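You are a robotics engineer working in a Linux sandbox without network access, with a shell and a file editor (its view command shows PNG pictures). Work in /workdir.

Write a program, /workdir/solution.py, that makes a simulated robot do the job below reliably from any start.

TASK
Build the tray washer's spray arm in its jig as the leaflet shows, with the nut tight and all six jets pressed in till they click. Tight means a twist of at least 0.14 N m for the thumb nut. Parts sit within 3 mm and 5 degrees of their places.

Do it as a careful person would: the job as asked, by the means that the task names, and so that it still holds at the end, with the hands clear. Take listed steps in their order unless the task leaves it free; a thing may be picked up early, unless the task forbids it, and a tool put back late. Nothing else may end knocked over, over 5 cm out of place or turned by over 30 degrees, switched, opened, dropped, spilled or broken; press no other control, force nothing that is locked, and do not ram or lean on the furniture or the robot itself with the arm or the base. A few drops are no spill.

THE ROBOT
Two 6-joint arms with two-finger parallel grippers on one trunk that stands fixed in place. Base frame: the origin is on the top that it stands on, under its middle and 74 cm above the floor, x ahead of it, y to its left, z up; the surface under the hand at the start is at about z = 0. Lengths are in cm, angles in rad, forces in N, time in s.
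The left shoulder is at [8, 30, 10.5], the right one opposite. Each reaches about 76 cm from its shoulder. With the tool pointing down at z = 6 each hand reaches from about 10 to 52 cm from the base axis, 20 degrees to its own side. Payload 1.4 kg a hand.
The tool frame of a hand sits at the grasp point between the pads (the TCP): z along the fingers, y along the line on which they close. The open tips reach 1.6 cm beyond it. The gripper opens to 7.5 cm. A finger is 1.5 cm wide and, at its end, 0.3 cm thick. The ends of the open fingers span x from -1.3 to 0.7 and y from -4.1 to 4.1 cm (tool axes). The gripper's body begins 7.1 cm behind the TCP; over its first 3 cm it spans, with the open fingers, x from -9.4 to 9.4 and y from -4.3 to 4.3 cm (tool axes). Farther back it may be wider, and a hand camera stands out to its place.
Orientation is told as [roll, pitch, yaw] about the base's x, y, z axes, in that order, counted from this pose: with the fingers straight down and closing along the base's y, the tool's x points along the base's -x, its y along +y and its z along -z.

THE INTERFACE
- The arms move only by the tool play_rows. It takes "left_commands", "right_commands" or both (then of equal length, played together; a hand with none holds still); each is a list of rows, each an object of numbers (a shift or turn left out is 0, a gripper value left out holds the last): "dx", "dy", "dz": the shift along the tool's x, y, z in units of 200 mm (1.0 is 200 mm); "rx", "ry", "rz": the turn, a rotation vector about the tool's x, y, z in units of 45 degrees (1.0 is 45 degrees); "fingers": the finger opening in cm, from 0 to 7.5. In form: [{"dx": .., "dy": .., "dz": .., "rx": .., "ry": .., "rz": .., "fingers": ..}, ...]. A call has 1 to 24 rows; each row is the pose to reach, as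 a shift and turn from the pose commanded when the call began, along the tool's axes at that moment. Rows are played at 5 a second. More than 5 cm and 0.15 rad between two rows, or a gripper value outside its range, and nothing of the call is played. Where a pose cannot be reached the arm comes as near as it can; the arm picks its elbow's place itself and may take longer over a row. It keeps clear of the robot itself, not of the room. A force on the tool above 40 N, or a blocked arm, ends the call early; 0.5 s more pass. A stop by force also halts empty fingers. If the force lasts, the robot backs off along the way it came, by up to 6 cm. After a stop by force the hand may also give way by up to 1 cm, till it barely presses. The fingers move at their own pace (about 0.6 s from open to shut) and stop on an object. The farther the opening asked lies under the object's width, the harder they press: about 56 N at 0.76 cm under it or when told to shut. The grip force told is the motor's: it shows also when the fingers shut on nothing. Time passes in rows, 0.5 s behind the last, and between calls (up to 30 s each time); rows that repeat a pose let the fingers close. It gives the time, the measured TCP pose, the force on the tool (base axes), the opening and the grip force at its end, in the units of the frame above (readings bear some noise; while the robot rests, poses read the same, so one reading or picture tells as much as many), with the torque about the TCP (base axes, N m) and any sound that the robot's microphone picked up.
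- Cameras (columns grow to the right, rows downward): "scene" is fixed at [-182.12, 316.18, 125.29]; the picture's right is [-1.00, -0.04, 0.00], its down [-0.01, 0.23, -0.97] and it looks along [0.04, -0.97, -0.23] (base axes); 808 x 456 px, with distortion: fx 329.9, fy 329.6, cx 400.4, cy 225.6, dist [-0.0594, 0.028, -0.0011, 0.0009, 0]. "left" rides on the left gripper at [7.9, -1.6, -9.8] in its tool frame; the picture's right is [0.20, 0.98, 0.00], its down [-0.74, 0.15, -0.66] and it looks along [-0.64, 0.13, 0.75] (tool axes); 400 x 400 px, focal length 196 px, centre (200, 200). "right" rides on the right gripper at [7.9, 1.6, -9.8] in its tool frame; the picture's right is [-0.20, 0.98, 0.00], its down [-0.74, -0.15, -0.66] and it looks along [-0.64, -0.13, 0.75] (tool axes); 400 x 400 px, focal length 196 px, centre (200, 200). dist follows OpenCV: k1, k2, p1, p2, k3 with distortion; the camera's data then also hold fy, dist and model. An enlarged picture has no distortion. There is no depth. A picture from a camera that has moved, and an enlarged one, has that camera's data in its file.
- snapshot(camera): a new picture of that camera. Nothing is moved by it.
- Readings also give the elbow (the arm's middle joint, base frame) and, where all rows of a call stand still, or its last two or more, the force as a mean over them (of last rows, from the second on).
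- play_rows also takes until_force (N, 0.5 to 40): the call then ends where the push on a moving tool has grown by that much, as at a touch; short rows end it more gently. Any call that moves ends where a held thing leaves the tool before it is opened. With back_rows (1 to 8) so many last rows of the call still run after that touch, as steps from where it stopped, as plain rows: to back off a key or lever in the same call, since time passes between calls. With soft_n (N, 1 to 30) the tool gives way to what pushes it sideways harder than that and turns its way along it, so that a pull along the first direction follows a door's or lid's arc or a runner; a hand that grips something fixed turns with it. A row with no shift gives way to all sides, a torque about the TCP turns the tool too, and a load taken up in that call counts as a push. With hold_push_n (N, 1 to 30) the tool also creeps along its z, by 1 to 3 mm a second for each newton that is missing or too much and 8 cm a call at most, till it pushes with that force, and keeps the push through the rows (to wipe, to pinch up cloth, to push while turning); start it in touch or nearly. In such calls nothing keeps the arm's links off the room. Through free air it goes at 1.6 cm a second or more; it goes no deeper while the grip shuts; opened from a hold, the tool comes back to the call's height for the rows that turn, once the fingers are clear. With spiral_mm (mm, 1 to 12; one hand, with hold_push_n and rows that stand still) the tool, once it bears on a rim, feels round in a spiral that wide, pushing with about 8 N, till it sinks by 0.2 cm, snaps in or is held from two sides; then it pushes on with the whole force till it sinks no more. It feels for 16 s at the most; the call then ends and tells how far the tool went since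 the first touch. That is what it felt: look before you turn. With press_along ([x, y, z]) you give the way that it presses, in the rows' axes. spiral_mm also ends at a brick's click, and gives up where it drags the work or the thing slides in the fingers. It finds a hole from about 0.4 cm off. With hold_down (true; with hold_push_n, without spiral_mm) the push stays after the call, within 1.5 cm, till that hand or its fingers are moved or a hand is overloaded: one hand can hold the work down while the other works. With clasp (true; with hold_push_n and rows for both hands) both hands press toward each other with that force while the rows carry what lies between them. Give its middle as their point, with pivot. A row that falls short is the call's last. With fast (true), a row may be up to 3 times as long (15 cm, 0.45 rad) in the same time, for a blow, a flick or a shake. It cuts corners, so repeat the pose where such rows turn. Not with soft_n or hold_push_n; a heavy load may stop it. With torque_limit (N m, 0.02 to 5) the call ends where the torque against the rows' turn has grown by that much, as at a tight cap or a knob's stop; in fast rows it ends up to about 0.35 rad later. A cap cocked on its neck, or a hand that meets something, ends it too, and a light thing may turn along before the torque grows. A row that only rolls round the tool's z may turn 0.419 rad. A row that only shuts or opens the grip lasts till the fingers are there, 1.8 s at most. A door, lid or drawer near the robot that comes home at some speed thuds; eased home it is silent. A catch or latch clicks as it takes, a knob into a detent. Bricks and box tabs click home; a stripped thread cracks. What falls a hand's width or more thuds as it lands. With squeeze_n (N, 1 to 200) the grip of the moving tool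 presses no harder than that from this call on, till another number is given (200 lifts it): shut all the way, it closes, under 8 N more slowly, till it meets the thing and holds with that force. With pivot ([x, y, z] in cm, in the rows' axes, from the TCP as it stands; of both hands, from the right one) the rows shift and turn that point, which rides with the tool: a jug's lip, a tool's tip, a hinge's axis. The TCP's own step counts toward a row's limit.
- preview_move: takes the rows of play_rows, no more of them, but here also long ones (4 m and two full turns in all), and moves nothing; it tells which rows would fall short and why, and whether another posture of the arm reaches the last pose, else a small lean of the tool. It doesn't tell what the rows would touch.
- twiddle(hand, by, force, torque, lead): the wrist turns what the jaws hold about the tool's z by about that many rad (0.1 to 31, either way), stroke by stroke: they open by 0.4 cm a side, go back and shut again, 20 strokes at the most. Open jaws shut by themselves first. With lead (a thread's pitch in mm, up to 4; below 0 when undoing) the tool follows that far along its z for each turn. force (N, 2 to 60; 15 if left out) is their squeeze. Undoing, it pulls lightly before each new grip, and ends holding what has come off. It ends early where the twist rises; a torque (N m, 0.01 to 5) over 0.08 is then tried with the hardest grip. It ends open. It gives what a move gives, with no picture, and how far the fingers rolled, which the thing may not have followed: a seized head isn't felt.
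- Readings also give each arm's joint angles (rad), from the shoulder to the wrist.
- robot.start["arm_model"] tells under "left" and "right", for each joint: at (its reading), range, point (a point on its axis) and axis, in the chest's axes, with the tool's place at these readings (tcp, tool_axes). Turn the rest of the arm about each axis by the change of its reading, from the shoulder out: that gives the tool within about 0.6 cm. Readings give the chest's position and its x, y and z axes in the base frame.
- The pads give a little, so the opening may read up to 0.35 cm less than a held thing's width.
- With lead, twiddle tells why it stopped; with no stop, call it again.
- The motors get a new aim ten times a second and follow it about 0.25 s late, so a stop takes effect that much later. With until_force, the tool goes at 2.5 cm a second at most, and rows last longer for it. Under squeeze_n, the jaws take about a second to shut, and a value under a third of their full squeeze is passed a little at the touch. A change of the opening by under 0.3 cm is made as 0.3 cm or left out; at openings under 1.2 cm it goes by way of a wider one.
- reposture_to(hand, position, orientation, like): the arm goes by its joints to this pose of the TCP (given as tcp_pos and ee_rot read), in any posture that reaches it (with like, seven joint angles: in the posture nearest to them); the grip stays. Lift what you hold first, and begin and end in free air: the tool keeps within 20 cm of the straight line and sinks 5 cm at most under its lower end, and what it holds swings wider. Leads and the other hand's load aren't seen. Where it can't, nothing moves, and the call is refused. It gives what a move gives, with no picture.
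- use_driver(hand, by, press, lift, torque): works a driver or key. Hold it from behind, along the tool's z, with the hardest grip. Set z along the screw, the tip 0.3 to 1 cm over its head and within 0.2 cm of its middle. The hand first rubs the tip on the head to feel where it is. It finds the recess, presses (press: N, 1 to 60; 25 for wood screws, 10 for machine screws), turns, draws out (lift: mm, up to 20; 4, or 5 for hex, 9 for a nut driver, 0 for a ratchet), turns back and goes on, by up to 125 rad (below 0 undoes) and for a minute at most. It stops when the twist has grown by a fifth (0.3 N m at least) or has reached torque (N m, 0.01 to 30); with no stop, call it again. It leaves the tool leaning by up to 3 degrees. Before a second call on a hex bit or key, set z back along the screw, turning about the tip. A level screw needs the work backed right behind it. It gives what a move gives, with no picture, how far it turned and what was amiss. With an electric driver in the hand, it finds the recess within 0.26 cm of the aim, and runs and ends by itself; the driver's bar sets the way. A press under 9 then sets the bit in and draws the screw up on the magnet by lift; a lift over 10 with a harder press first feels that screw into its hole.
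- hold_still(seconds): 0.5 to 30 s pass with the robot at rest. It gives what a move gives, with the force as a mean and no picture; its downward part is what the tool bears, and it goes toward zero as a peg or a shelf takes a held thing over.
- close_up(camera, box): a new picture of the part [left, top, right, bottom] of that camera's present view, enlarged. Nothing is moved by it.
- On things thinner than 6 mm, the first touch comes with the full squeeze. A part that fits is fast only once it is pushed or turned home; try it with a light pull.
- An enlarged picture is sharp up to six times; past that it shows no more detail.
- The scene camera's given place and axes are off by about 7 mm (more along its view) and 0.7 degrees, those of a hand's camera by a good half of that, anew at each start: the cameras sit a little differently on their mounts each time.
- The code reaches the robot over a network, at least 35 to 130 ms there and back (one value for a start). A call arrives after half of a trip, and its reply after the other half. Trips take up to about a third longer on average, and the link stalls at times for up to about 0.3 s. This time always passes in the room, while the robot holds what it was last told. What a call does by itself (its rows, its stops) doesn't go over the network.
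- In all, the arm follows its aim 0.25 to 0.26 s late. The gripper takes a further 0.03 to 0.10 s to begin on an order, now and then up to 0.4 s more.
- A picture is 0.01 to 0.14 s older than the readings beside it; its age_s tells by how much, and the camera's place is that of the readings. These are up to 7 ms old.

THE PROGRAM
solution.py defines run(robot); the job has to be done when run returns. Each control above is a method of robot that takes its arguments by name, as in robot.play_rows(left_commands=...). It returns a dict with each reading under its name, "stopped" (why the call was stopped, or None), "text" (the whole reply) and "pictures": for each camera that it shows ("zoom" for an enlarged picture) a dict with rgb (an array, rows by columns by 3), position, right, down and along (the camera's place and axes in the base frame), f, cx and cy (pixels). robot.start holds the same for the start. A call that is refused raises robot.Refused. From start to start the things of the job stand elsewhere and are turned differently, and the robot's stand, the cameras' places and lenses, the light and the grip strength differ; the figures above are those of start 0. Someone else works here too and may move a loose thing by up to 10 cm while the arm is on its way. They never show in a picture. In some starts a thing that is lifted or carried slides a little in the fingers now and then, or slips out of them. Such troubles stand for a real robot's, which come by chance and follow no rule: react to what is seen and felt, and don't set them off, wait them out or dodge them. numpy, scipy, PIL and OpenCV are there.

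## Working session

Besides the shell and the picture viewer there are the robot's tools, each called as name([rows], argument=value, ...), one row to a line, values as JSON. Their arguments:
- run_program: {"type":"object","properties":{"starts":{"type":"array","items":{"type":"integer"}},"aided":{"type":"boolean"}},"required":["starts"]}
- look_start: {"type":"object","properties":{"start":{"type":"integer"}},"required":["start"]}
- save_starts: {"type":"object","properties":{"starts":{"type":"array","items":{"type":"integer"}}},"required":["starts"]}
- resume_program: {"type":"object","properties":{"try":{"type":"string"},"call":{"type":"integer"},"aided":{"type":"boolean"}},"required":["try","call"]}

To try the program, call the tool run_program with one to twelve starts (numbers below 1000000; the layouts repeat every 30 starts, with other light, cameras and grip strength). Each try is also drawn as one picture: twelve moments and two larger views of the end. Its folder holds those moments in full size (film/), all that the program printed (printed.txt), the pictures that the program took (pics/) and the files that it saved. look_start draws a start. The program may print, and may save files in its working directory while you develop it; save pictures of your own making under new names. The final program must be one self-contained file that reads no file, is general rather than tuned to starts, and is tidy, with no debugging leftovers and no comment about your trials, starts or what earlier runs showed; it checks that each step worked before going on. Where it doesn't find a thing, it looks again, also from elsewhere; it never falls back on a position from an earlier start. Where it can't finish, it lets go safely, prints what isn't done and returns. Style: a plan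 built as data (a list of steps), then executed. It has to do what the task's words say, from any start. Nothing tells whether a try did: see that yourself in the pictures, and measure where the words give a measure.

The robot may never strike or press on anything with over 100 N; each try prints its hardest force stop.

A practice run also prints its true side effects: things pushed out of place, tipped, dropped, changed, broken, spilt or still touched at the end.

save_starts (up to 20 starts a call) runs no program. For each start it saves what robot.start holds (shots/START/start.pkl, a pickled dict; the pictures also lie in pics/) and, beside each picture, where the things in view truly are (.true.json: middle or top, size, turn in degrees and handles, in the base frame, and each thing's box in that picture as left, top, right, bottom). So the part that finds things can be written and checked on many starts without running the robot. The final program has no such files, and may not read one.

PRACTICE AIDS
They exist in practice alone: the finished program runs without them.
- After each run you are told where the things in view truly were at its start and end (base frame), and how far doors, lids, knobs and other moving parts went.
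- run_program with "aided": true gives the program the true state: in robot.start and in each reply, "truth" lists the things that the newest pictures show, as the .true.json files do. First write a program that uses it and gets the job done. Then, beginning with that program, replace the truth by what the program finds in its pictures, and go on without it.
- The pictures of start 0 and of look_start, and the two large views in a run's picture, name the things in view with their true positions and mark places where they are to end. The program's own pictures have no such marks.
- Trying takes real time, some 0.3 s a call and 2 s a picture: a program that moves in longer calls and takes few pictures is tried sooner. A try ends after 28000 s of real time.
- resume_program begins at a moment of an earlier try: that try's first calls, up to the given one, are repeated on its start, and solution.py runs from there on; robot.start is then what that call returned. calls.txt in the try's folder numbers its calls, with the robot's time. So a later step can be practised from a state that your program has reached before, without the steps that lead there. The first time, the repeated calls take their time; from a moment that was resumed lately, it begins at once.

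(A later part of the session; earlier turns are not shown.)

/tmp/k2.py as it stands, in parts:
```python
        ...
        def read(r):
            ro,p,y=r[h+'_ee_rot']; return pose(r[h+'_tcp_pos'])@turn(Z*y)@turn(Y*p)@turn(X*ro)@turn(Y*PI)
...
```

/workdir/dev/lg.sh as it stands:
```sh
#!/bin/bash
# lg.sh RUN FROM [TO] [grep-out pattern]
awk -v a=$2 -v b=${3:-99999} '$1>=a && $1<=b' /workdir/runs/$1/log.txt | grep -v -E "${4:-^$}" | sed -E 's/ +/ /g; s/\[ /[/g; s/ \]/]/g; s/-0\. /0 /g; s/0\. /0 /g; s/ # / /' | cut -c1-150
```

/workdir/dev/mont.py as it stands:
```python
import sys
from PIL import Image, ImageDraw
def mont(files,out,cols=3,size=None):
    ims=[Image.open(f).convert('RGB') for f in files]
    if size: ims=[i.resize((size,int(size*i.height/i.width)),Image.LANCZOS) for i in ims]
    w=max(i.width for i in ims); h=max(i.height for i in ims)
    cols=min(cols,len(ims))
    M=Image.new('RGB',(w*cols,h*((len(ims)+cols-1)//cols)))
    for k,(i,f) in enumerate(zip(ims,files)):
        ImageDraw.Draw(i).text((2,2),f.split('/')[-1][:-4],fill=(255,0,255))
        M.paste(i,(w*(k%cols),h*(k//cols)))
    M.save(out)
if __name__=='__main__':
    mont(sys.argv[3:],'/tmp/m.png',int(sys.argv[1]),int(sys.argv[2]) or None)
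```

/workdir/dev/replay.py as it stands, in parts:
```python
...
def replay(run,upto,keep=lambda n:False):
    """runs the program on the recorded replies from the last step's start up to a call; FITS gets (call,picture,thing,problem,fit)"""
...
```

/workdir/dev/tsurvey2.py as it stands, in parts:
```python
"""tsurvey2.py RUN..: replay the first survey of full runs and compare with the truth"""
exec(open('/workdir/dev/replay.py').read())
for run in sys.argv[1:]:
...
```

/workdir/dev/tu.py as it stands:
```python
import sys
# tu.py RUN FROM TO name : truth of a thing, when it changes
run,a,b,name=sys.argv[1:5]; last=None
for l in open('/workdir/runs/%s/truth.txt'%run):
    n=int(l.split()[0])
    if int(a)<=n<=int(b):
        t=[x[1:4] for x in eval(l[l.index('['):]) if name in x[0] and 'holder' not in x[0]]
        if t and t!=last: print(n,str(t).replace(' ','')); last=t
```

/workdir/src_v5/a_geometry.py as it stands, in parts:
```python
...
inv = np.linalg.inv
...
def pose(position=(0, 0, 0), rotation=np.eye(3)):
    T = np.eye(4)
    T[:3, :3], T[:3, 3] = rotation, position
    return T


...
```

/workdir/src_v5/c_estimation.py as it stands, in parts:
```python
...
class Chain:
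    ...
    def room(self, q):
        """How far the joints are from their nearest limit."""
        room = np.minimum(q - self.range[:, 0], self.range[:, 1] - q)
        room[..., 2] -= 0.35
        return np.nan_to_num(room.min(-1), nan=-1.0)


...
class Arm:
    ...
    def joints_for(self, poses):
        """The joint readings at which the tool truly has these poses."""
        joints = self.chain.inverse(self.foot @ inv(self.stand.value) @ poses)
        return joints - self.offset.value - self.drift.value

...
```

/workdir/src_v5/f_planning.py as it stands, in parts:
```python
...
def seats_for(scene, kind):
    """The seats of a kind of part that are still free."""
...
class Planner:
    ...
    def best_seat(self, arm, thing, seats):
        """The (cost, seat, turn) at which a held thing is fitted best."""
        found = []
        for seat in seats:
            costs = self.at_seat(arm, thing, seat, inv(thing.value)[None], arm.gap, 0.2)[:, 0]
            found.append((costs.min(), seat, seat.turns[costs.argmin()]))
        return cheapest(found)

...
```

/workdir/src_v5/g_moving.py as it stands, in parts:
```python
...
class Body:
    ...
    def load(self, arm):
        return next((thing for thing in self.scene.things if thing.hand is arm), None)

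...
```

```bash
cd /workdir && dev/lg.sh 037_start40 545 625 | cut -c1-150 | head -110
```

```text
548 fit blue jet q 0.76 ev 588/882 strain 4.4 [-0.18 0.01 0.06 -0.43 -0.37 0.59]
548 fit blue jet q 0.75 ev 580/887 strain 1.4 [-0.19 0.01 0.07 -2.07 -0.01 1.93]
552 fit blue jet q 0.66 ev 514/945 strain 1.9 [-0.11 0.05 0.02 0.27 -0.25 0.3]
552 fit blue jet q 0.76 ev 608/936 strain 10.8 [-0.01 0.29 -0.23 2.47 3.87 13.76]
554 at grasp [0.34 -0.2 -0.37 0.01 0.01 0.01]
555 grip blue jet 1.77 1.91 [-0.32 0.29 0.35 -0.02 -0.01 -0.01]
558 fit blue jet q 0.66 ev 400/725 strain 7.1 [-0.05 0.05 -0.06 1.75 4.58 2.4]
558 fit blue jet q 0.67 ev 435/717 strain 12.6 [0.33 0.21 -0.48 2.53 0.01 5.1]
558 route 1.40 0 2 [1.55 2.59]
561 fit blue jet q 0.62 ev 416/722 strain 3.7 [-0.02 -0.04 0.02 -1.89 1.7 -0.35]
561 fit blue jet q 0.65 ev 399/778 strain 2.2 [-0.23 -0.15 -0.29 -8.05 8.3 -0.44]
562 fit jig q 0.78 ev 667/871 strain 11.8 [-0.02 -0.02 0.54 0.19 -0.01 -0.15]
562 fit tube q 0.76 ev 312/420 strain 1.4 [0.04 -0.07 -0.04 -0.19 0 -0.24]
562 fit holder q 0.94 ev 257/266 strain 3.8 [-0.1 -0.09 -0.08 0.04 0.19 -0.01]
563 fit jig q 0.96 ev 538/819 strain 17.4 [-0.02 -0.05 -0.17 0.1 -0.82 -0.01]
563 fit tube q 0.85 ev 495/595 strain 3.9 [-0.01 -0.01 -0.11 -0.05 -0.18 -0.02]
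563 fit tube q 0.86 ev 500/599 strain 0.5 [-0.05 0 -0.26 0.58 0 -0.15]
563 fit nut q 0.83 ev 178/214 strain 1.7 [0.09 -0.03 0 -0.08 0.17 -0.01]
563 fit blue jet q 0.70 ev 279/442 strain 0.3 [0 -0.01 0.03 -0.31 0.09 0.09]
563 fit blue jet q 0.80 ev 283/441 strain 4.5 [-0.06 -0.04 0.75 -8.52 10.74 0.38]
566 fit jig q 0.88 ev 947/1244 strain 9.4 [0.05 -0.17 0.05 -0.01 0.87 0.2]
566 fit tube q 0.98 ev 197/201 strain 0.3 [-0.03 0 -0.01 0.02 -0.04 -0.12]
566 fit nut q 0.72 ev 439/638 strain 1.1 [-0.03 -0.02 0.06 0.11 0.04 -0.04]
566 fit blue jet q 0.50 ev 187/408 strain 1.9 [0.01 0.02 -0.19 0.56 -0.8 -0.25]
566 fit blue jet q 0.64 ev 224/380 strain 10.0 [0.28 0.31 -1.11 14.42 -13.9 1.25]
566 miss 0.47
569 fit jig q 0.84 ev 872/1077 strain 4.6 [-0.06 -0.01 0.17 -0.1 -0.55 0.13]
569 fit tube q 0.69 ev 147/210 strain 0.3 [0.02 0 -0.01 0.03 0.07 0.12]
569 fit nut q 0.74 ev 433/646 strain 1.8 [0.06 0.03 0.09 -0.1 0.05 0.05]
569 fit blue jet q 0.67 ev 249/397 strain 2.7 [-0.06 -0.02 -0.22 0.23 0.77 -0.07]
569 fit blue jet q 0.70 ev 260/397 strain 3.5 [-0.1 0 -0.28 1.25 1.88 0.6]
569 miss 0.05
572 fit jig q 0.97 ev 401/445 strain 3.7 [0.06 -0.07 -0.11 0.04 -0.36 0.12]
572 fit tube q 0.68 ev 87/128 strain 0.0 [0.01 0 0 0 0.02 0.01]
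572 fit blue jet q 0.59 ev 394/713 strain 0.2 [-0.01 0 0 -0.32 0.1 -0.41]
572 fit blue jet q 0.62 ev 415/738 strain 1.6 [-0.12 -0.06 -0.3 -1.31 2.55 -0.25]
572 miss 0.08
575 fit jig q 0.94 ev 405/425 strain 2.9 [-0.05 -0.01 -0.12 0.12 -0.22 0.11]
575 fit tube q 0.69 ev 78/113 strain 0.0 [0.01 0 0 0.01 0.01 0.05]
575 fit blue jet q 0.59 ev 396/712 strain 0.1 [0 0.01 0.02 0.18 -0.19 -0.19]
575 fit blue jet q 0.66 ev 408/709 strain 2.9 [-0.18 -0.17 0.2 -11.93 10.24 -1.18]
575 miss 0.39
578 fit jig q 0.97 ev 203/212 strain 1.5 [0.05 -0.14 0.04 -0.18 0.01 0.12]
578 fit tube q 0.59 ev 325/554 strain 0.2 [0.01 0 0.04 0.01 -0.01 -0.02]
578 fit blue jet q 0.65 ev 421/700 strain 0.6 [0.01 -0.01 0.06 0.19 -0.61 -0.14]
578 fit blue jet q 0.64 ev 418/749 strain 0.2 [0.01 -0.01 0.08 0.17 -0.61 -0.44]
578 miss 0.03
578 MARK aimed clock 790 real 840 cpu 62
579 touch left 1.25 lag 0.22 [0.02 -0.04 0.01 0.01 -0.01 0.] [5.6 -4.1 1.1]
580 touch left 1.22 lag 0.48 [0.04 0.01 0.03 0 -0.01 0.] [0.2 -0.2 0.5]
581 touch left 0.93 lag 0.49 [0.02 0.06 0.01 0 0 -0.] [0.3 -1.6 -0.2]
582 touch left 0.62 lag 0.48 [-0.01 -0.05 0 0 0 -0.] [0.2 -0.6 0.]
583 touch left 0.44 lag 0.61 [0 -0.04 0 0 0 0.] [-1.5 -0.4 0.5]
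584 touch left 0.28 lag 0.74 [0.05 -0.04 0.04 0 0.01 0.] [-1.9 1.2 0.7]
585 touch left 0.29 lag 1.05 [0.1 -0.05 0.07 0 0.01 0.] [1.2 0.5 3.4]
586 touch left 0.27 lag 1.33 [0.16 -0.05 0.11 0 0.01 0.] [1.8 -0.3 4.4]
587 touch left 0.27 lag 1.63 [0.15 -0.04 0.1 0.01 0.01 -0.01] [2.1 1.4 4.6]
588 touch left 0.25 lag 1.92 [0.15 -0.07 0.1 0 0 -0.] [-1.2 3.5 3.1]
589 push 5 left 0.19 [0.1 -0.03 0.07 0 0 0.] [2.6 -1.5 4.8] 
590 push 7 left 0.15 [0.08 -0.02 0.05 0 0 0.01] [4. -2.4 8.2] 
591 push 9 left 0.11 [0.08 0 0.05 0 0 0.] [1.8 -1. 9.9] 
592 push 11 left 0.07 [0.06 0.02 0.04 0 -0.01 0.] [-1.1 0.4 9.7] 
593 push 13 left 0.01 [0.05 0.04 0.03 0 -0.01 0.01] [0.9 0.2 12.3] 
594 push 15 left -0.01 [0.04 0.06 0.03 0.01 -0.01 0.01] [2.7 -2.1 14.1] 
595 push 17 left -0.03 [0.03 0.03 0.02 0 -0.01 0.01] [-1.1 -0.5 16.1] 
596 push 19 left -0.08 [0 0.04 0 0.01 -0.01 0.01] [-2.1 1.4 17.4] 
597 push 21 left -0.13 [0 0.08 0 0.01 -0.01 0.01] [-0.3 -1.2 21.3] 
598 push 23 left -0.21 [0 0.16 -0.01 0 -0.01 0.01] [-0.8 -2.2 22.6] 
599 push 25 left -0.35 [-0.01 0.24 -0.01 0 -0.02 0.01] [-0.6 -0.4 24.9] 
600 push 27 left -0.45 [-0.03 0.21 -0.03 0 -0.02 0.01] [-1.5 1. 25.6] 
601 push 29 left -0.74 [-0.04 0.26 -0.04 -0.01 -0.02 0.] [0.5 -0.2 28.2] 
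602 push 29 left -0.79 [-0.03 0.27 -0.03 0 -0.02 0.01] [-1.5 -0.6 28.5] 
603 push 31 left -0.85 [-0.05 0.3 -0.04 0 -0.02 0.01] [-2.4 -0.5 29.7] 
604 push 33 left -1.00 [-0.01 0.31 -0.02 -0.01 -0.02 0.01] [-2.4 0.2 32.5] 
606 eased 0.17 [0.6 0.1 -0.3]
606 hop [-0.22 0.03 -0.]
610 touch left 0.66 lag 0.22 [-0.07 -0.07 -0.04 0 0 0.] [0.5 -0.1 1.2]
611 touch left 0.33 lag 0.19 [-0.08 -0.1 -0.05 0 0 -0.] [-0.2 -0.7 1.4]
612 touch left 0.25 lag 0.41 [-0.07 -0.09 -0.04 0 0 0.] [-3.7 3. 1.]
613 touch left 0.25 lag 0.71 [-0.03 -0.13 -0.02 0.01 0 0.] [-1.8 1.8 2.1]
614 touch left 0.24 lag 1.00 [0.04 -0.12 0.03 0.01 0.01 0.] [-1.7 1.3 2.2]
615 touch left 0.21 lag 1.27 [0.03 -0.13 0.03 0.01 0.01 0.] [-0.1 0.5 4.6]
616 touch left 0.18 lag 1.54 [0.02 -0.14 0.02 0.01 0.01 0.] [-0.9 3.4 5.]
617 touch left 0.18 lag 2.00 [-0.01 -0.14 0 0 0.01 0.] [-0.1 3.7 5.3]
618 push 5 left 0.11 [-0.06 -0.1 -0.04 0 0 0.] [3. -4.4 5.9] 
619 push 7 left 0.08 [-0.05 -0.05 -0.03 0 0 0.] [-3.5 2.5 6.9] 
620 push 9 left 0.05 [-0.07 -0.1 -0.04 0.01 0 0.] [0.1 -0.9 9.9] 
621 push 11 left 0.01 [-0.08 -0.07 -0.05 0.01 0 0.] [-1.5 0 11.4] 
622 push 13 left -0.05 [-0.1 -0.07 -0.07 0.01 0 0.] [-0.1 -0.3 14.1] 
623 push 15 left -0.10 [-0.12 -0.06 -0.08 0.01 0 0.] [-1. 0.4 15.9] 
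624 push 17 left -0.11 [-0.15 -0.05 -0.09 0 -0.01 0.] [1.1 -0.4 17.1] 
625 push 19 left -0.15 [-0.14 -0.05 -0.09 0 -0.01 -0.] [-1.1 -0.2 19.5] 
```

```bash
cd /workdir && ls runs/037_start40/fits | awk '$0>="0535" && $0<="0580"' | tr '\n' ' '; python dev/mont.py 4 380 $(for n in 0536 0544 0548 0552 0558 0563 0566 0578; do ls runs/037_start40/fits/$n.jpg 2>/dev/null; done); dev/lg.sh 037_start40 520 546 | cut -c1-150 | tail -22; python dev/tu.py 037_start40 540 580 "blue jet" | cut -c1-200 | head -20
```

```text
0541.jpg 0544.jpg 0548.jpg 0552.jpg 0558.jpg 0561.jpg 0562.jpg 0563.jpg 0566.jpg 0569.jpg 0572.jpg 0575.jpg 0578.jpg 527 push 9 left 2.10 [-0.09 -0.03 -0.17 -0.01 -0.01 0.] [2.6 7.6 3.2] 
528 push 9 left 1.93 [-0.06 -0.01 -0.12 -0.01 -0.01 -0.] [-0.5 9.8 1.5] 
529 push 11 left 1.34 [-0.13 0.07 -0.24 -0.01 -0.04 0.01] [-1.8 10 0.] 
530 push 11 left 0.87 [-0.14 0.06 -0.25 -0.01 -0.03 0.01] [-0.7 10.7 0.3] 
531 push 11 left 0.45 [-0.14 0.05 -0.25 0 -0.03 0.01] [-1.7 10.7 1.1] 
532 push 11 left 0.11 [-0.15 0.09 -0.28 0 -0.03 0.01] [-1.1 10.2 0.3] 
533 push 11 left -0.18 [-0.16 0.04 -0.29 0 -0.02 0.01] [-0.6 11.7 0.6] 
534 push 11 left -0.40 [-0.13 0.07 -0.25 0 -0.02 0.] [-2.3 12.9 0.1] 
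535 push 13 left -0.47 [-0.14 0.05 -0.25 -0.01 -0.02 0.] [0 15.4 0.5] 
536 push 15 left -0.52 [-0.12 0.09 -0.23 -0.01 -0.02 0.] [-1.9 18.2 0.7] 
537 push 17 left -0.57 [-0.14 0.09 -0.26 -0.01 -0.02 0.] [-0.5 17.8 1.5] 
538 eased -0.14 [-0.4 1.6 -0.6]
541 fit jig q 0.84 ev 789/908 strain 12.3 [0.15 0.1 -0.34 1.09 0.15 0.42]
541 fit tube q 0.83 ev 162/191 strain 1.7 [0.01 0.05 -0.03 -0.3 0.07 0.02]
541 fit stopper q 0.95 ev 648/1072 strain 4.8 [0.02 -0.2 0.16 0.84 -0.21 -0.11]
541 seated [0.32 0.03 0.09 0 0.01 -0.]
541 MARK STEP 9 press a blue jet in clock 750 real 799 cpu 58
541 seats [0.78 0.78 0.76 0.77] [0 0.03 0 0.01]
541 plan blue jet 0 [21.39 10.34 1.28] home 0.76 direct 1.91
541 route 1.70 0 2 [0.94 1.73]
544 fit blue jet q 0.76 ev 542/815 strain 5.5 [-0.27 -0.04 0.04 0.56 0.67 0.97]
544 fit blue jet q 0.77 ev 552/803 strain 1.1 [-0.28 -0.03 0.05 -1.3 1.36 2.66]
540 [[[18.0,11.4,0.9],94.0,90],[[36.7,20.3,1.0],135.0,90],[[20.8,10.1,1.3],-70.0,128]]
555 [[[18.0,11.4,0.9],94.0,90],[[36.7,20.3,1.0],135.0,90],[[20.9,9.8,1.3],-67.0,128]]
556 [[[18.0,11.4,0.9],94.0,90],[[36.7,20.3,1.0],135.0,90],[[21.5,10.5,3.9],-66.0,128]]
557 [[[18.0,11.4,0.9],94.0,90],[[36.7,20.3,1.0],135.0,90],[[21.2,10.0,4.7],-66.0,127]]
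559 [[[18.0,11.4,0.9],94.0,90],[[36.7,20.3,1.0],135.0,90],[[28.8,-3.2,11.2],-5.0,171]]
560 [[[18.0,11.4,0.9],94.0,90],[[36.7,20.3,1.0],135.0,90],[[29.3,-2.7,10.3],-5.0,172]]
564 [[[18.0,11.4,0.9],94.0,90],[[36.7,20.3,1.0],135.0,90],[[27.6,-5.5,8.4],-7.0,157]]
565 [[[18.0,11.4,0.9],94.0,90],[[36.7,20.3,1.0],135.0,90],[[27.5,-5.2,8.5],-7.0,156]]
567 [[[18.0,11.4,0.9],94.0,90],[[36.7,20.3,1.0],135.0,90],[[27.7,-5.5,9.8],-5.0,174]]
568 [[[18.0,11.4,0.9],94.0,90],[[36.7,20.3,1.0],135.0,90],[[27.6,-5.4,9.1],-5.0,175]]
570 [[[18.0,11.4,0.9],94.0,90],[[36.7,20.3,1.0],135.0,90],[[27.6,-5.3,8.9],-5.0,175]]
571 [[[18.0,11.4,0.9],94.0,90],[[36.7,20.3,1.0],135.0,90],[[27.6,-5.4,9.0],-5.0,174]]
574 [[[18.0,11.4,0.9],94.0,90],[[36.7,20.3,1.0],135.0,90],[[27.6,-5.5,9.0],-5.0,174]]
576 [[[18.0,11.4,0.9],94.0,90],[[36.7,20.3,1.0],135.0,90],[[27.5,-5.5,8.3],-6.0,161]]
577 [[[18.0,11.4,0.9],94.0,90],[[36.7,20.3,1.0],135.0,90],[[27.6,-5.5,8.8],-6.0,160]]
579 [[[18.0,11.4,0.9],94.0,90],[[36.7,20.3,1.0],135.0,90],[[27.6,-5.5,8.7],-6.0,160]]
580 [[[18.0,11.4,0.9],94.0,90],[[36.7,20.3,1.0],135.0,90],[[27.5,-5.5,8.7],-5.0,160]]
```

View /tmp/m.png

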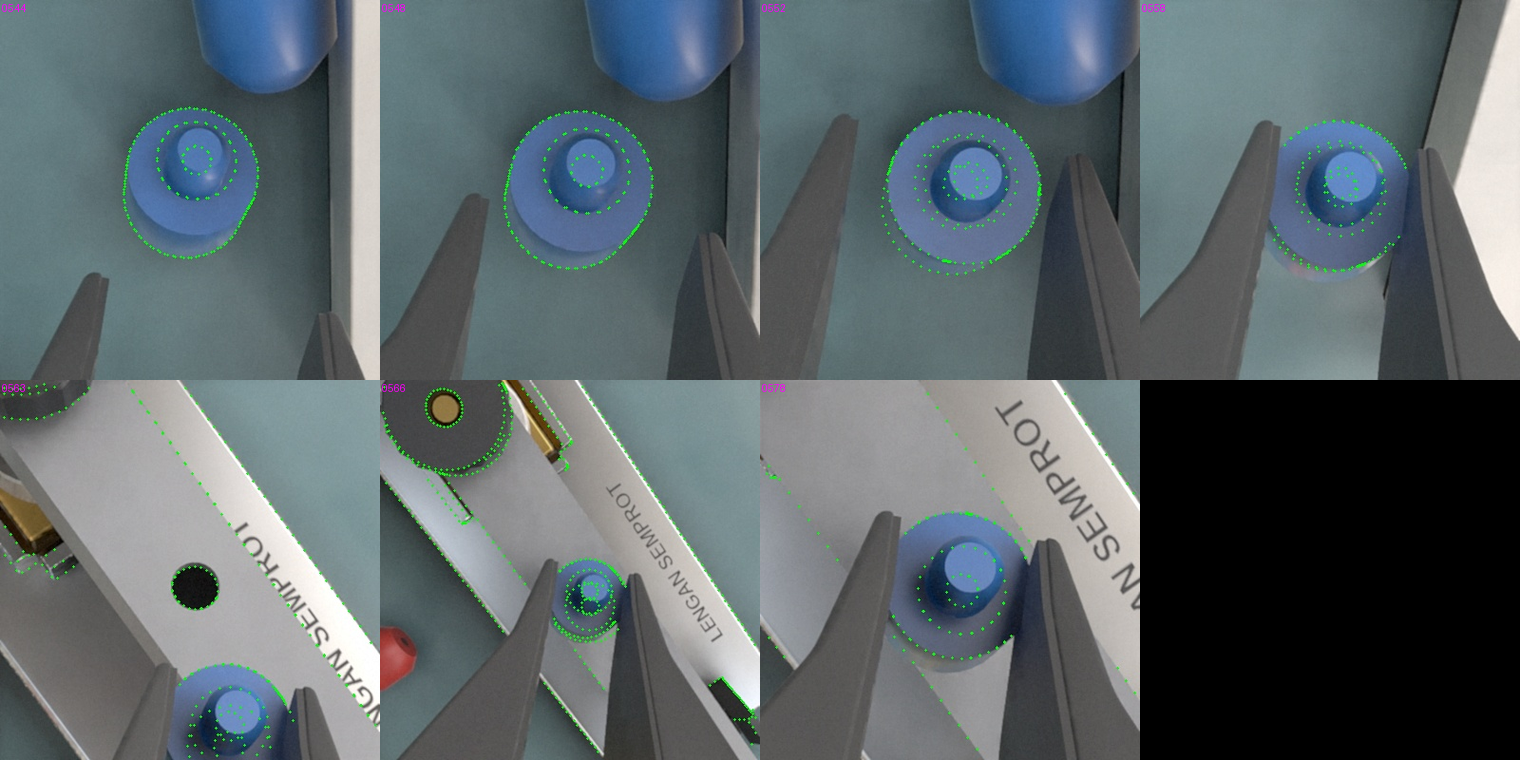

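```bash
cd /workdir && python dev/tu.py 037_start40 0 540 "blue jet" | cut -c1-170 | awk 'NR<=3 || /128/' | head -6; python dev/tu.py 037_start40 540 3900 "spray tube" | cut -c1-120 | head -14; grep -E "MARK STEP|TROUBLE|# plan blue|# detour|blue jet[01] |# grip blue" runs/037_start40/log.txt | sed 's/np.float64//g' | cut -c1-150 | awk '$1<1050' | tail -42
```

```text
1 [[[36.7,20.3,1.0],135.0,90]]
10 [[[18.0,11.4,0.9],94.0,90],[[36.7,20.3,1.0],135.0,90],[[20.8,10.1,1.3],-70.0,128]]
12 [[[21.0,-11.0,0.9],-96.0,90],[[18.0,11.4,0.9],94.0,90],[[36.7,20.3,1.0],135.0,90],[[20.8,10.1,1.3],-70.0,128]]
42 [[[21.0,-11.0,0.9],-96.0,90],[[18.0,11.4,0.9],94.0,90],[[20.8,10.1,1.3],-70.0,128]]
44 [[[21.0,-11.0,0.9],-96.0,90],[[18.0,11.4,0.9],94.0,90],[[36.7,20.3,1.0],135.0,90],[[20.8,10.1,1.3],-70.0,128]]
46 [[[36.7,20.3,1.0],135.0,90],[[20.8,10.1,1.3],-70.0,128]]
540 [[[27.5,-11.1,5.1],-90.0,0]]
553 [[[27.5,-11.0,5.1],-90.0,0]]
668 [[[27.5,-11.1,5.1],-90.0,0]]
840 [[[27.6,-11.1,5.1],-90.0,0]]
997 [[[27.5,-11.1,5.1],-90.0,1]]
998 [[[27.5,-11.1,5.1],-90.0,0]]
1053 [[[27.6,-11.1,5.1],-90.0,0]]
1058 [[[27.5,-11.1,5.1],-90.0,0]]
1063 [[[27.6,-11.1,5.1],-90.0,0]]
1144 [[[27.5,-11.1,5.1],-90.0,0]]
1152 [[[27.6,-11.1,5.1],-90.0,0]]
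2343 [[[27.5,-11.1,5.1],-90.0,0]]
2363 [[[27.6,-11.1,5.1],-90.0,0]]
2375 [[[27.5,-11.1,5.1],-90.0,0]]
0 MARK STEP 0 find the jig and the parts clock 0 real 0 cpu 1
56 #    ['blue jet0 0.87 135', 'blue jet0 0.46 315', 'blue jet1 0.40 0', 'blue jet0 0.39 90']
56 #    ['blue jet0 0.55 150', 'blue jet0 0.53 195', 'blue jet0 0.44 330', 'blue jet1 0.39 0']
56 #    ['blue jet0 0.86 0', 'blue jet0 0.48 45', 'blue jet0 0.48 195', 'blue jet1 0.34 0']
56 #    ['blue jet0 0.70 0', 'blue jet0 0.47 165', 'blue jet0 0.41 210', 'blue jet1 0.30 0']
56 MARK STEP 1 clear the jig clock 53 real 95 cpu 14
62 #    ['blue jet0 0.47 165', 'blue jet0 0.44 0', 'blue jet0 0.35 210', 'blue jet1 0.21 0']
66 #    ['blue jet0 0.96 0', 'blue jet0 0.37 165', 'blue jet1 0.17 0', 'blue jet0 0.16 210']
66 # plan blue jet 0 [ 20.84 -10.86   0.96] home 0.08 direct inf
66 # detour 3.20 ('right', array([ 24.4, -54.8]), (0.6292), (1.91))
73 # grip blue jet 1.77 1.91 [ 0.01  0.03 -0.07 -0.    0.    0.01]
103 #    ['blue jet0 0.90 0', 'blue jet0 0.41 180', 'blue jet0 0.30 224', 'blue jet1 0.22 0']
103 MARK STEP 2 set the axle into the jig's pocket clock 126 real 172 cpu 20
151 MARK STEP 3 put the bearing ring over the axle clock 184 real 232 cpu 27
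207 MARK STEP 4 lay the spray tube over the axle clock 262 real 316 cpu 38
250 MARK STEP 5 put the thumb nut on clock 303 real 361 cpu 39
302 MARK STEP 6 tighten the thumb nut clock 357 real 416 cpu 44
415 MARK STEP 7 push an end stopper in clock 606 real 638 cpu 47
476 MARK STEP 8 push an end stopper in clock 674 real 712 cpu 52
541 MARK STEP 9 press a blue jet in clock 750 real 799 cpu 58
541 # plan blue jet 0 [21.39 10.34  1.28] home 0.76 direct 1.91
555 # grip blue jet 1.77 1.91 [-0.32  0.29  0.35 -0.02 -0.01 -0.01]
768 # TROUBLE press a blue jet in Trouble('the blue jet is wedged in its seat')
784 # TROUBLE press a blue jet in Trouble('the blue jet and its seat do not show')
784 # detour 2.90 ('left', array([16. , -4.4]), 0.07935000000000014, 1.8900000000000001)
798 # plan blue jet 0 [ 24.61 -55.     0.96] home 0.76 direct 0.78
815 # grip blue jet 1.75 1.91 [ 0.05  0.2   0.   -0.01  0.    0.  ]
852 MARK STEP 10 press a blue jet in clock 1090 real 1223 cpu 71
852 # plan blue jet 0 [18.34 11.72  0.96] home 0.76 direct inf
852 # detour 3.43 ('left', array([16.,  4.]), (0.5717791920374569), (2.8267919203745686))
869 # grip blue jet 2.68 2.83 [ 0.02  0.04  0.04  0.   -0.    0.  ]
891 # plan blue jet 0 [15.81  4.11  0.96] home 0.76 direct 0.78
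909 # grip blue jet 1.77 1.91 [ 0.01  0.06 -0.02 -0.    0.    0.  ]
946 MARK STEP 11 press a blue jet in clock 1206 real 1330 cpu 77
952 #    ['blue jet0 0.96 135', 'blue jet0 0.27 315', 'blue jet0 0.23 180', 'blue jet1 0.17 0']
952 # plan blue jet 0 [37.32 20.48  0.96] home 0.77 direct 1.63
965 # grip blue jet 1.79 1.91 [-0.01 -0.04 -0.05  0.   -0.    0.  ]
1001 MARK STEP 12 press a blue jet in clock 1272 real 1397 cpu 80
1001 # plan blue jet 0 [16.24 -5.09  0.96] home 0.78 direct 0.84
1016 # grip blue jet 1.75 1.91 [-0.02 -0.    0.03 -0.   -0.   -0.  ]
```

```bash
cd /workdir && python dev/tu.py 037_start40 785 1040 "blue jet" | cut -c1-190 | awk '$1>=790 && $1<=798 || $1>=1001 && $1<=1020' | head -5;  dev/lg.sh 037_start40 790 797 | grep fit | cut -c1-100; python dev/tu.py 037_start40 2300 3900 "spray tube" | cut -c1-80 | grep -v "5.1\],-90" | head -4; echo; dev/lg.sh 037_start43 205 290 | cut -c1-140 | head -64; python dev/tu.py 037_start43 200 290 "spray tube" | cut -c1-80
```

```text
790 [[[18.0,11.4,0.9],94.0,90],[[36.7,20.3,1.0],135.0,90],[[15.9,-5.0,1.2],-168.0,70]]
791 [[[18.0,11.4,0.9],94.0,90],[[36.7,20.3,1.0],135.0,90],[[15.9,-5.0,1.0],-167.0,70]]
792 [[[18.0,11.4,0.9],94.0,90],[[36.7,20.3,1.0],135.0,90],[[15.9,-5.1,1.0],-167.0,70]]
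793 [[[18.0,11.4,0.9],94.0,90],[[36.7,20.3,1.0],135.0,90],[[15.9,-5.1,1.0],-168.0,70]]
794 [[[18.0,11.4,0.9],94.0,90],[[36.7,20.3,1.0],135.0,90],[[15.9,-5.2,1.0],-168.0,70]]
3468 [[[28.2,-9.3,6.1],-87.0,2]]
3511 [[[28.2,-9.3,6.1],-86.0,2]]
3515 [[[28.2,-9.2,6.1],-86.0,2]]
3520 [[[28.3,-9.2,6.1],-86.0,2]]

205 fit tube q 0.89 ev 441/496 strain 0.6 [-0.02 -0.01 0.02 0.17 -0.1 0.04]
207 fit tube q 0.88 ev 451/497 strain 1.3 [0.01 0.04 0.01 0.36 -0.25 0.03]
207 at grasp [0.07 0 -0.06 -0.01 0 0.]
208 grip tube 2.56 2.60 [-0.11 -0.02 -0.04 0 0 -0.]
211 fit tube q 0.84 ev 386/462 strain 0.7 [0.04 0.03 -0.05 -0.2 -0.12 -0.06]
211 route 1.10 0 2 [2.59 1.48]
212 REPLY stopped in row 7 (right hand): the held thing left the tool; the commanded pose is now the measured one []
212 TROUBLE lay the spray tube over the axle Trouble('the arm was stopped on its way')
212 route 0.40 0 2 [5. 5.]
214 fit jig q 0.70 ev 612/895 strain 6.6 [0.05 -0.06 0.21 -0.37 0.03 0.3]
214 fit holder q 0.89 ev 176/202 strain 3.6 [-0.03 -0.05 -0.15 0.17 0.08 -0.04]
214 fit tube q 0.30 ev 60/277 strain 2.6 [1.83 0.63 0 -0.02 0.02 -3.81]
214 tube [0 0.15 0.]
214 route 2.30 0 2 [5. 5.]
216 route 0.90 0 2 [5. 5.]
218 route 0.70 0 2 [5. 5.]
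220 route 0.60 0 2 [5. 5.]
222 route 0.60 0 2 [5. 2.39]
224 route 0.80 0 2 [2.3 5.]
226 route 0.80 0 2 [5. 5.]
228 route 0.80 0 2 [5. 5.]
230 route 0.80 0 2 [5. 5.]
232 route 0.60 0 2 [5. 5.]
234 route 0.60 0 2 [5. 5.]
236 fit holder q 1.00 ev 301/301 strain 0.1 [-0.01 0.03 0 0.08 0.01 -0.03]
236 fit jig q 0.75 ev 446/598 strain 1.0 [-0.09 0.11 -0.13 -0.03 0.24 -0.04]
236 fit holder q 1.00 ev 501/499 strain 4.7 [0.03 -0.03 0.18 0.04 -0.16 0.]
236 fit jig q 0.79 ev 327/405 strain 1.8 [-0.14 0.12 0 -0.1 0.13 0.02]
236 fit holder q 0.92 ev 406/454 strain 4.3 [0.16 -0.08 -0.13 -0.04 -0.4 -0.02]
236 fit jig q 0.71 ev 712/1022 strain 1.4 [-0.08 -0.16 0.07 -0.43 -0.02 -0.06]
236 fit leaflet q 1.00 ev 141/140 strain 0.1 [0.01 -0.01 0.03 0.05 -0.01 -0.05]
236 fit jig q 0.75 ev 844/1118 strain 0.3 [-0.04 0.05 0.02 0.03 0.07 0.03]
236 fit leaflet q 1.00 ev 219/219 strain 0.5 [-0.02 -0.07 0.05 0.01 0.02 -0.2]
236 fit leaflet q 0.97 ev 234/243 strain 0.3 [0.1 -0.07 0.17 -0.09 -0.12 -0.02]
236 fit tube q 0.72 ev 412/547 strain 1.1 [0.02 -0.14 0.24 -0.29 -0.21 0.92]
236 fit tube q 0.60 ev 237/357 strain 0.1 [0.12 -0.29 0.02 -0.03 0 1.08]
236 fit tube q 0.55 ev 169/306 strain 0.1 [0.13 -0.4 0.01 -0.01 0.01 0.85]
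236 fit tube q 0.70 ev 322/439 strain 1.8 [0.15 -0.18 0.24 -0.09 0.02 1.09]
236 fit tube q 0.54 ev 352/569 strain 2.8 [-0.47 2.07 0.28 -0.27 -0.18 0.91]
236 fit tube q 0.06 ev 23/351 strain 1.8 [0.25 1.43 0.01 -0.02 -0.02 -3.5]
236 fit tube q 0.46 ev 114/269 strain 0.8 [-0.24 1.47 -0.03 0.04 0 1.08]
236 fit tube q 0.25 ev 145/907 strain 3.2 [-0.19 -3.09 -0.03 -0.11 0.02 0.74]
236 fit tube q 0.29 ev 243/589 strain 0.6 [-0.4 -1.25 -0.03 -0.06 0.03 0.58]
236 tube [0.64 0.36 0.27]
236 fit tube q 0.72 ev 411/548 strain 1.2 [0.02 -0.16 0.25 -0.3 -0.21 0.93]
236 fit tube q 0.60 ev 236/382 strain 0.1 [0.07 -0.06 0.02 -0.04 0 0.12]
236 fit tube q 0.55 ev 169/305 strain 0.2 [0.03 -0.03 0.02 -0.07 -0.04 -0.15]
236 fit tube q 0.69 ev 322/430 strain 1.7 [0.06 0.07 0.18 -0.01 0.05 0.13]
236 [1 1 1 1]
236 seats [0.08] [0]
236 route 0.40 0 2 [5. 5.]
237 route 1.90 0 2 [5. 4.12]
239 fit jig q 0.69 ev 784/1135 strain 0.9 [-0.04 0.06 0.04 0.3 -0.1 0.04]
239 fit tube q 0.62 ev 254/406 strain 1.3 [0.16 0.02 0 0.02 0.02 -0.06]
240 fit tube q 0.62 ev 254/409 strain 0.1 [0.01 0 0 0.01 0.01 -0.07]
240 route 0.10 0 2 [4.18 4.18]
242 fit jig q 0.69 ev 724/1070 strain 1.7 [-0.02 -0.02 0.05 0.16 -0.16 0.16]
242 fit tube q 0.62 ev 258/416 strain 0.1 [0 0 0 0.01 0 -0.07]
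243 fit tube q 0.62 ev 258/416 strain 0.0 [0 -0.01 0 0 0 -0.05]
243 plan tube 0 [21.43 -8.59 1.3] home 0.08 direct 0.08
243 route 2.30 0 2 [3.5 1.68]
246 fit tube q 0.60 ev 293/490 strain 0.3 [-0.04 -0.04 0.01 0.08 0.11 -0.06]
252 fit tube q 0.64 ev 319/496 strain 0.1 [-0.02 -0.01 0.01 0.04 0.04 0.03]
257 fit tube q 0.63 ev 326/504 strain 0.8 [-0.08 0.04 0.02 0.06 0.07 0.01]
200 [[[18.6,-8.2,1.3],-93.0,0]]
208 [[[18.5,-8.2,1.4],-94.0,2]]
209 [[[18.4,-8.4,4.3],-94.0,3]]
210 [[[18.5,-8.2,4.9],-94.0,2]]
212 [[[21.4,-8.7,1.3],-80.0,90]]
258 [[[21.5,-8.7,1.3],-80.0,90]]
259 [[[21.3,-8.9,4.4],-80.0,89]]
261 [[[32.3,-11.0,11.0],-90.0,91]]
265 [[[32.3,-10.8,10.3],-91.0,90]]
266 [[[32.3,-10.7,10.2],-91.0,90]]
268 [[[32.4,-10.7,10.1],-91.0,90]]
269 [[[32.3,-11.0,9.7],-91.0,90]]
271 [[[32.4,-11.0,9.7],-92.0,90]]
272 [[[32.4,-11.0,9.7],-91.0,90]]
274 [[[32.3,-11.0,9.7],-91.0,90]]
276 [[[32.3,-10.9,9.6],-91.0,90]]
277 [[[32.3,-10.9,9.4],-91.0,90]]
278 [[[32.3,-10.9,9.3],-91.0,90]]
282 [[[32.1,-10.9,9.5],-91.0,90]]
283 [[[32.2,-10.7,9.8],-91.0,90]]
285 [[[32.1,-10.7,9.6],-91.0,90]]
286 [[[32.1,-10.8,9.4],-91.0,90]]
287 [[[32.2,-10.7,9.3],-91.0,90]]
288 [[[32.2,-10.8,9.3],-91.0,91]]
```

```bash
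cd /workdir && awk '$1>=795 && $1<=798 || $1>=1001 && $1<=1022' runs/037_start40/log.txt | cut -c1-120 | grep -v route | head -22; python dev/tu.py 037_start40 794 1020 "blue jet" | cut -c1-190 | sed -n '2,3p;$p'; python - <<'E'
import glob,ast,collections
seen=collections.defaultdict(set)
for f in sorted(glob.glob('/workdir/runs/03[12457]_start*/truth.txt')):
    lay=int(f.split('start')[1].split('/')[0])%30
    for l in open(f):
        n,rest=l.split(' ',1)
        if int(n)>56: break
        for t in ast.literal_eval(rest):
            if t[3] not in (0,90) or ('jet' in t[0] and 'holder' not in t[0] and t[3]!=90) or (t[3]==90 and 'jet' not in t[0]): seen[lay].add((t[0],t[3],t[1][2]))
    seen[lay]
print(dict(seen))
E
```

```text
798    fit blue jet q 0.82 ev 675/965 strain 2.0 [ 0.29 -0.81  0.06 -0.12  0.53  0.2 ]
798    fit blue jet q 0.81 ev 637/1029 strain 3.9 [ 0.35 -0.9   0.04 -1.94 -2.42 -0.44]
798 # seats [0.78 0.78 0.76 0.77] [0.   0.05 0.   0.01]
798 # plan blue jet 0 [ 24.61 -55.     0.96] home 0.76 direct 0.78
1001    fit jig q 0.99 ev 615/590 strain 4.1 [ 0.07 -0.02  0.02  0.46 -0.07  0.26]
1001    fit tube q 0.99 ev 226/228 strain 0.2 [-0.02  0.   -0.01  0.06 -0.01 -0.13]
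1001    fit blue jet q 0.94 ev 733/599 strain 2.1 [-0.05 -0.11  0.25  0.1  -0.53  0.6 ]
1001 # seated [-0.03 -0.03  0.14  0.   -0.    0.01]
1001 MARK STEP 12 press a blue jet in clock 1272 real 1397 cpu 80
1001 # seats [0.78] [0]
1001 # plan blue jet 0 [16.24 -5.09  0.96] home 0.78 direct 0.84
1005    fit blue jet q 0.81 ev 678/947 strain 1.1 [ 0.05 -0.14  0.06 -0.7  -0.2  -0.01]
1005    fit blue jet q 0.84 ev 667/943 strain 4.2 [ 0.09 -0.22  0.05 -2.51 -2.6  -0.74]
1009    fit blue jet q 0.67 ev 559/949 strain 2.4 [ 0.04 -0.02 -0.04 -0.72 -0.3  -0.03]
1009    fit blue jet q 0.72 ev 557/944 strain 60.6 [ 0.53 -0.26 -0.52 10.83  6.9  13.43]
1014    fit blue jet q 0.74 ev 588/952 strain 1.4 [ 0.05 -0.03  0.03 -0.5  -0.39  0.  ]
1014    fit blue jet q 0.78 ev 638/961 strain 11.3 [ 0.16 -0.06 -0.12  4.97  2.88  3.1 ]
1015 # at grasp [ 0.01  0.02 -0.02  0.    0.    0.  ]
1016 # grip blue jet 1.75 1.91 [-0.02 -0.    0.03 -0.   -0.   -0.  ]
1018    fit blue jet q 0.64 ev 393/754 strain 1.5 [ 0.02 -0.08 -0.06 -0.91 -0.32 -0.89]
1018    fit blue jet q 0.71 ev 454/755 strain 0.6 [ 0.1  -0.14 -0.2   4.55  2.92  0.63]
795 [[[18.0,11.4,0.9],94.0,90],[[36.7,20.3,1.0],135.0,90],[[16.1,-5.5,1.0],-149.0,90]]
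802 [[[25.6,-55.6,1.0],121.0,90],[[18.0,11.4,0.9],94.0,90],[[36.7,20.3,1.0],135.0,90],[[16.1,-5.5,1.0],-149.0,90]]
1020 [[[27.5,-21.6,6.9],-90.0,0],[[27.5,-5.6,6.9],93.0,1],[[27.5,-0.6,6.9],-173.0,0],[[41.9,4.7,22.0],154.0,149]]
{0: set(), 1: set(), 4: set(), 5: {('red jet', 104, 1.4)}, 10: {('blue jet', 128, 1.3)}, 11: set(), 12: set(), 13: set(), 2: set(), 3: set(), 6: set(), 7: set(), 8: set(), 9: set(), 14: set(), 15: {('blue jet', 107, 2.4)}, 16: set(), 17: set(), 18: set(), 19: set()}
```

```bash
cd /workdir && sed -n '/^class Picture/,/^class Edges/p' src/d_pictures.py | grep -v '^\s*$' | sed -n '1,95p' | grep -A14 "def shows\|def tones" | head -50; awk '$1>=128 && $1<=135' runs/037_start39/log.txt | cut -c1-150; awk '$1>=100 && $1<=121' runs/037_start33/log.txt | grep -v "fit " | cut -c1-130;  awk '$1>=795 && $1<=811' runs/037_start33/log.txt | grep -v "fit " | cut -c1-130
```

```text
    def tones(self, level):
        if level not in self.levels:
            logs = np.log(cv2.GaussianBlur(self.rgb.astype(np.float32), (0, 0), 0.65 * level) + 8)
            red, green, blue = cv2.split(logs)
            tones = cv2.merge([(red + green + blue) / 3, red - green, blue - green])
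            self.levels[level] = tones - self.arm.cast
        return self.levels[level]
    def table_tones(self):
        tones = self.tones(2)[:self.size // 2].reshape(-1, 3)
        table = (tones[:, 1] < -0.15) & (abs(tones[:, 2]) < 0.2)
        return np.median(tones[table] if table.any() else tones, axis=0)
    def shows(self, colour):
        """For each pixel, how far it is of a colour."""
        share = belongs(self.tones(1), colour)
        if colour in ("white", "black"):
            brighter = self.tones(1)[..., 0] - self.table_tones()[0]
            share = share * ramp(brighter if colour == "white" else -brighter, 0.2, 0.45)
            for other in ("red", "blue", "yellow"):
                share = share * (1 - belongs(self.tones(1), other))
        return share
    def project(self, points):
        """Pixels of points in the camera's frame."""
        return points[..., :2] / np.maximum(points[..., 2:], 0.5) * self.f + self.centre
    def rays(self, pixels):
        return np.c_[(pixels - self.centre) / self.f, np.ones(len(pixels))]
    def ground(self, pixel, height):
128    fit ring q 0.90 ev 1839/2153 strain 0.2 [ 0.01  0.    0.04  0.08  0.01 -0.17]
128    fit ring q 0.90 ev 1896/2112 strain 0.1 [ 0.01  0.    0.04  0.04 -0.02  1.67]
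130 # at grasp [-0.09 -0.03  0.04  0.   -0.    0.  ]
131 # grip ring 3.28 3.40 [ 0.05 -0.1   0.06  0.    0.   -0.  ]
133    fit ring q 0.90 ev 1587/1948 strain 0.5 [ 0.01 -0.02  0.06 -0.03 -0.44 -0.01]
133    fit ring q 0.90 ev 1580/1955 strain 0.2 [ 0.01 -0.02  0.07 -0.04 -0.38  0.83]
133 # TROUBLE put the bearing ring over the axle ValueError('cannot convert float NaN to integer')
133 # seats [0.09] [0]
133 # TROUBLE put the bearing ring over the axle ValueError('cannot convert float NaN to integer')
133 # detour 2.57 ('right', array([ 27.2, -10. ]), 0.24000000000000005, 3.4)
133 # route 1.20 0 2 [3.29 3.5 ]
101 #    ['axle0 0.78 29', 'stopper0 0.38 210', 'axle0 0.36 75', 'axle1 0.31 210']
101 # plan axle 0 [ 11.81 -20.52   3.4 ] home 0.00 direct 1.06
101 # route 4.00 0 2 [2.38 5.  ]
103 # route 1.70 0 2 [ 5.   -1.02]
119 # at grasp [ 1.19 -0.02 -2.49 -0.01 -0.01 -0.  ]
119 # TROUBLE set the axle into the jig's pocket Trouble('the hand does not get to the axle')
120 # seats [0.] [0]
120 # route 5.30 22 4 [-0.37  2.6 ]
810 # at grasp [-0.56  0.22 -0.26 -0.01 -0.01  0.01]
810 # TROUBLE press a blue jet in Trouble('the hand does not get to the blue jet')
811 # seats [0.75 0.75] [0. 0.]
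811 # route 2.40 0 2 [1.79 2.09]
```

```bash
cd /workdir && cat dev/replay.py | cut -c1-220; awk '$1>=108 && $1<=120' runs/037_start39/log.txt | grep -v "fit " | cut -c1-150
```

```text
exec(open('/workdir/dev/lib2.py').read())
import ast
class Halt(BaseException): pass
class Fake:
    class Refused(Exception): pass
    def __init__(s,run,at,upto):
        d='/workdir/runs/%s/'%run; s.n,s.upto,s.R=at,upto,{}
        files=sorted((f for f in glob.glob(d+'pics/*.png') if not os.path.basename(f).startswith('000')),key=lambda f:int(os.path.basename(f).split('_')[0]))
        for l in open(d+'replies.txt'):
            n,c=l.split()[:2]; s.R[int(n)]=(c,l,files.pop(0) if c in('snapshot','close_up') else None)
    def __getattr__(s,control):
        def f(**kw):
            s.n+=1
            if s.n>s.upto: raise Halt
            if s.n not in s.R: raise s.Refused('x')
            c,l,file=s.R[s.n]
            if c!=control: print('DIVERGED at',s.n,c,control); raise Halt
            text=l[l.index('} ')+2:].replace(' | ','\n'); r=dict(text=text,stopped=next((x for x in text.split('\n') if x.startswith('stopped')),None))
            for x in text.split('\n'):
                k,_,v=x.partition(': ')
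                try: r[k]=ast.literal_eval(v.strip())
                except Exception: pass
            if file:
                J=json.load(open(file[:-3]+'json')); J['rgb']=cv2.imread(file)[:,:,::-1]; r['pictures']={'zoom':J,kw['camera']:J}
            return r
        return f
Body.call=_call; mark=lambda *a:0
FITS=[]
_Fit=Fit.__init__
def replay(run,upto,keep=lambda n:False):
    """runs the program on the recorded replies from the last step's start up to a call; FITS gets (call,picture,thing,problem,fit)"""
    m=[(int(l.split()[0]),int(l.split()[3])) for l in open('/workdir/runs/%s/log.txt'%run) if 'MARK STEP' in l and int(l.split()[0])<upto][-1]
    B=state(run,m[0]); B.robot=R=Fake(run,m[0],upto)
    for t in B.scene.things: t.__dict__.setdefault('angle',0.)
    def fit(self,picture,thing):
        f=_fit(self,picture,thing)
        if keep(R.n) and f.expected>=30:
            rel,es=self.relation(picture,thing); T=rel()
            FITS.append((R.n,picture,thing,(picture,thing.shape,COLOURS.get(thing.kind),T,2*self.belief.doubt(rel,es)+np.diag(np.repeat([0.04,0.004],3)**2),self.blockers(picture,thing.shape,T,[thing])),f))
        return f
    Scene.fit=fit
    try: execute(B,PLAN[m[1]:])
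    except Halt: pass
    Scene.fit=_fit
    return B
def show(F,sc=1):
    n,p,t,pr,f=F; d=six(inv(pr[3])@f.pose); print(n,t.kind,'q %.2f strain %.1f'%(f.quality,f.strain),'step',d[:3],np.degrees(d[3:]),'sd',np.sqrt(np.diag(pr[4]))*np.repeat([1,57],3))
    return [draw(p,[(pr[1],T,pr[5])],sc) for T in (pr[3],f.pose)]
110 # seated [ 0.    0.01  0.02  0.   -0.01 -0.  ]
110 MARK STEP 3 put the bearing ring over the axle clock 124 real 176 cpu 21
110 # seats [0.09] [0]
110 # route 2.10 0 2 [0.49 5.  ]
111 # route 2.30 0 2 [5.   4.06]
116 #    ['ring0 0.86 0']
116 # plan ring 0 [ 48.88 -15.28   0.6 ] home 0.09 direct 2.65
116 # route 1.10 0 2 [4.15 2.61]
```

```bash
cd /workdir && cat > /tmp/r1.py <<'E'
exec(open('/workdir/dev/replay.py').read())
import traceback
def say(*a):
    if a[0]=='# TROUBLE': traceback.print_exc(limit=-4); raise Halt
B=replay('037_start39',134)
a=[a for a in B.arms if B.load(a)][0]; t=B.load(a); seats=seats_for(B.scene,'ring')
c,seat,ang=B.planner.best_seat(a,t,seats); print(c,ang,a.name)
for b in (0,2,4,5.4,6,6.3,6.7): q=a.joints_for(seat.pose(ang,b)@inv(t.value)); print(b,q,a.chain.room(q))
E
SRC=src_v5 python /tmp/r1.py 2>&1 | cut -c1-160 | tail -24
```

```text
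Traceback (most recent call last):
  File "/workdir/src_v5/g_moving.py", line 106, in swing_to
    path = self.planner.route(arm, goal, max(arm.gap, gap or 0), self.load(arm))
  File "/workdir/src_v5/f_planning.py", line 366, in route
    best = judge(options[0])
  File "/workdir/src_v5/f_planning.py", line 354, in judge
    path = rows_along(arm.chain, [start, *vias, goal], 2.5)
  File "/workdir/src_v5/f_planning.py", line 388, in rows_along
    count = int(np.ceil(8 * max(shifts.max() / step, turns.max() / 0.125) - 1e-6))
ValueError: cannot convert float NaN to integer
2.4557441709357497 4.974188368183839 right
0 [0.91 0.95 0.86 1.12 1.2  2.  ] 0.0547481089455899
2 [0.91 0.96 0.77 1.21 1.2  2.  ] 0.0547942997296329
4 [0.91 0.98 0.65 1.31 1.2  2.  ] 0.05484050632266735
5.4 [0.91 1.02 0.52 1.4  1.2  2.  ] 0.054872860348382346
6 [0.91 1.04 0.44 1.45 1.2  2.  ] 0.05310123483597917
6.3 [0.91 1.07 0.38 1.48 1.2  2.  ] -0.00609985041987926
6.7 [0.91  nan  nan  nan 1.2  2.  ] -1.0
```

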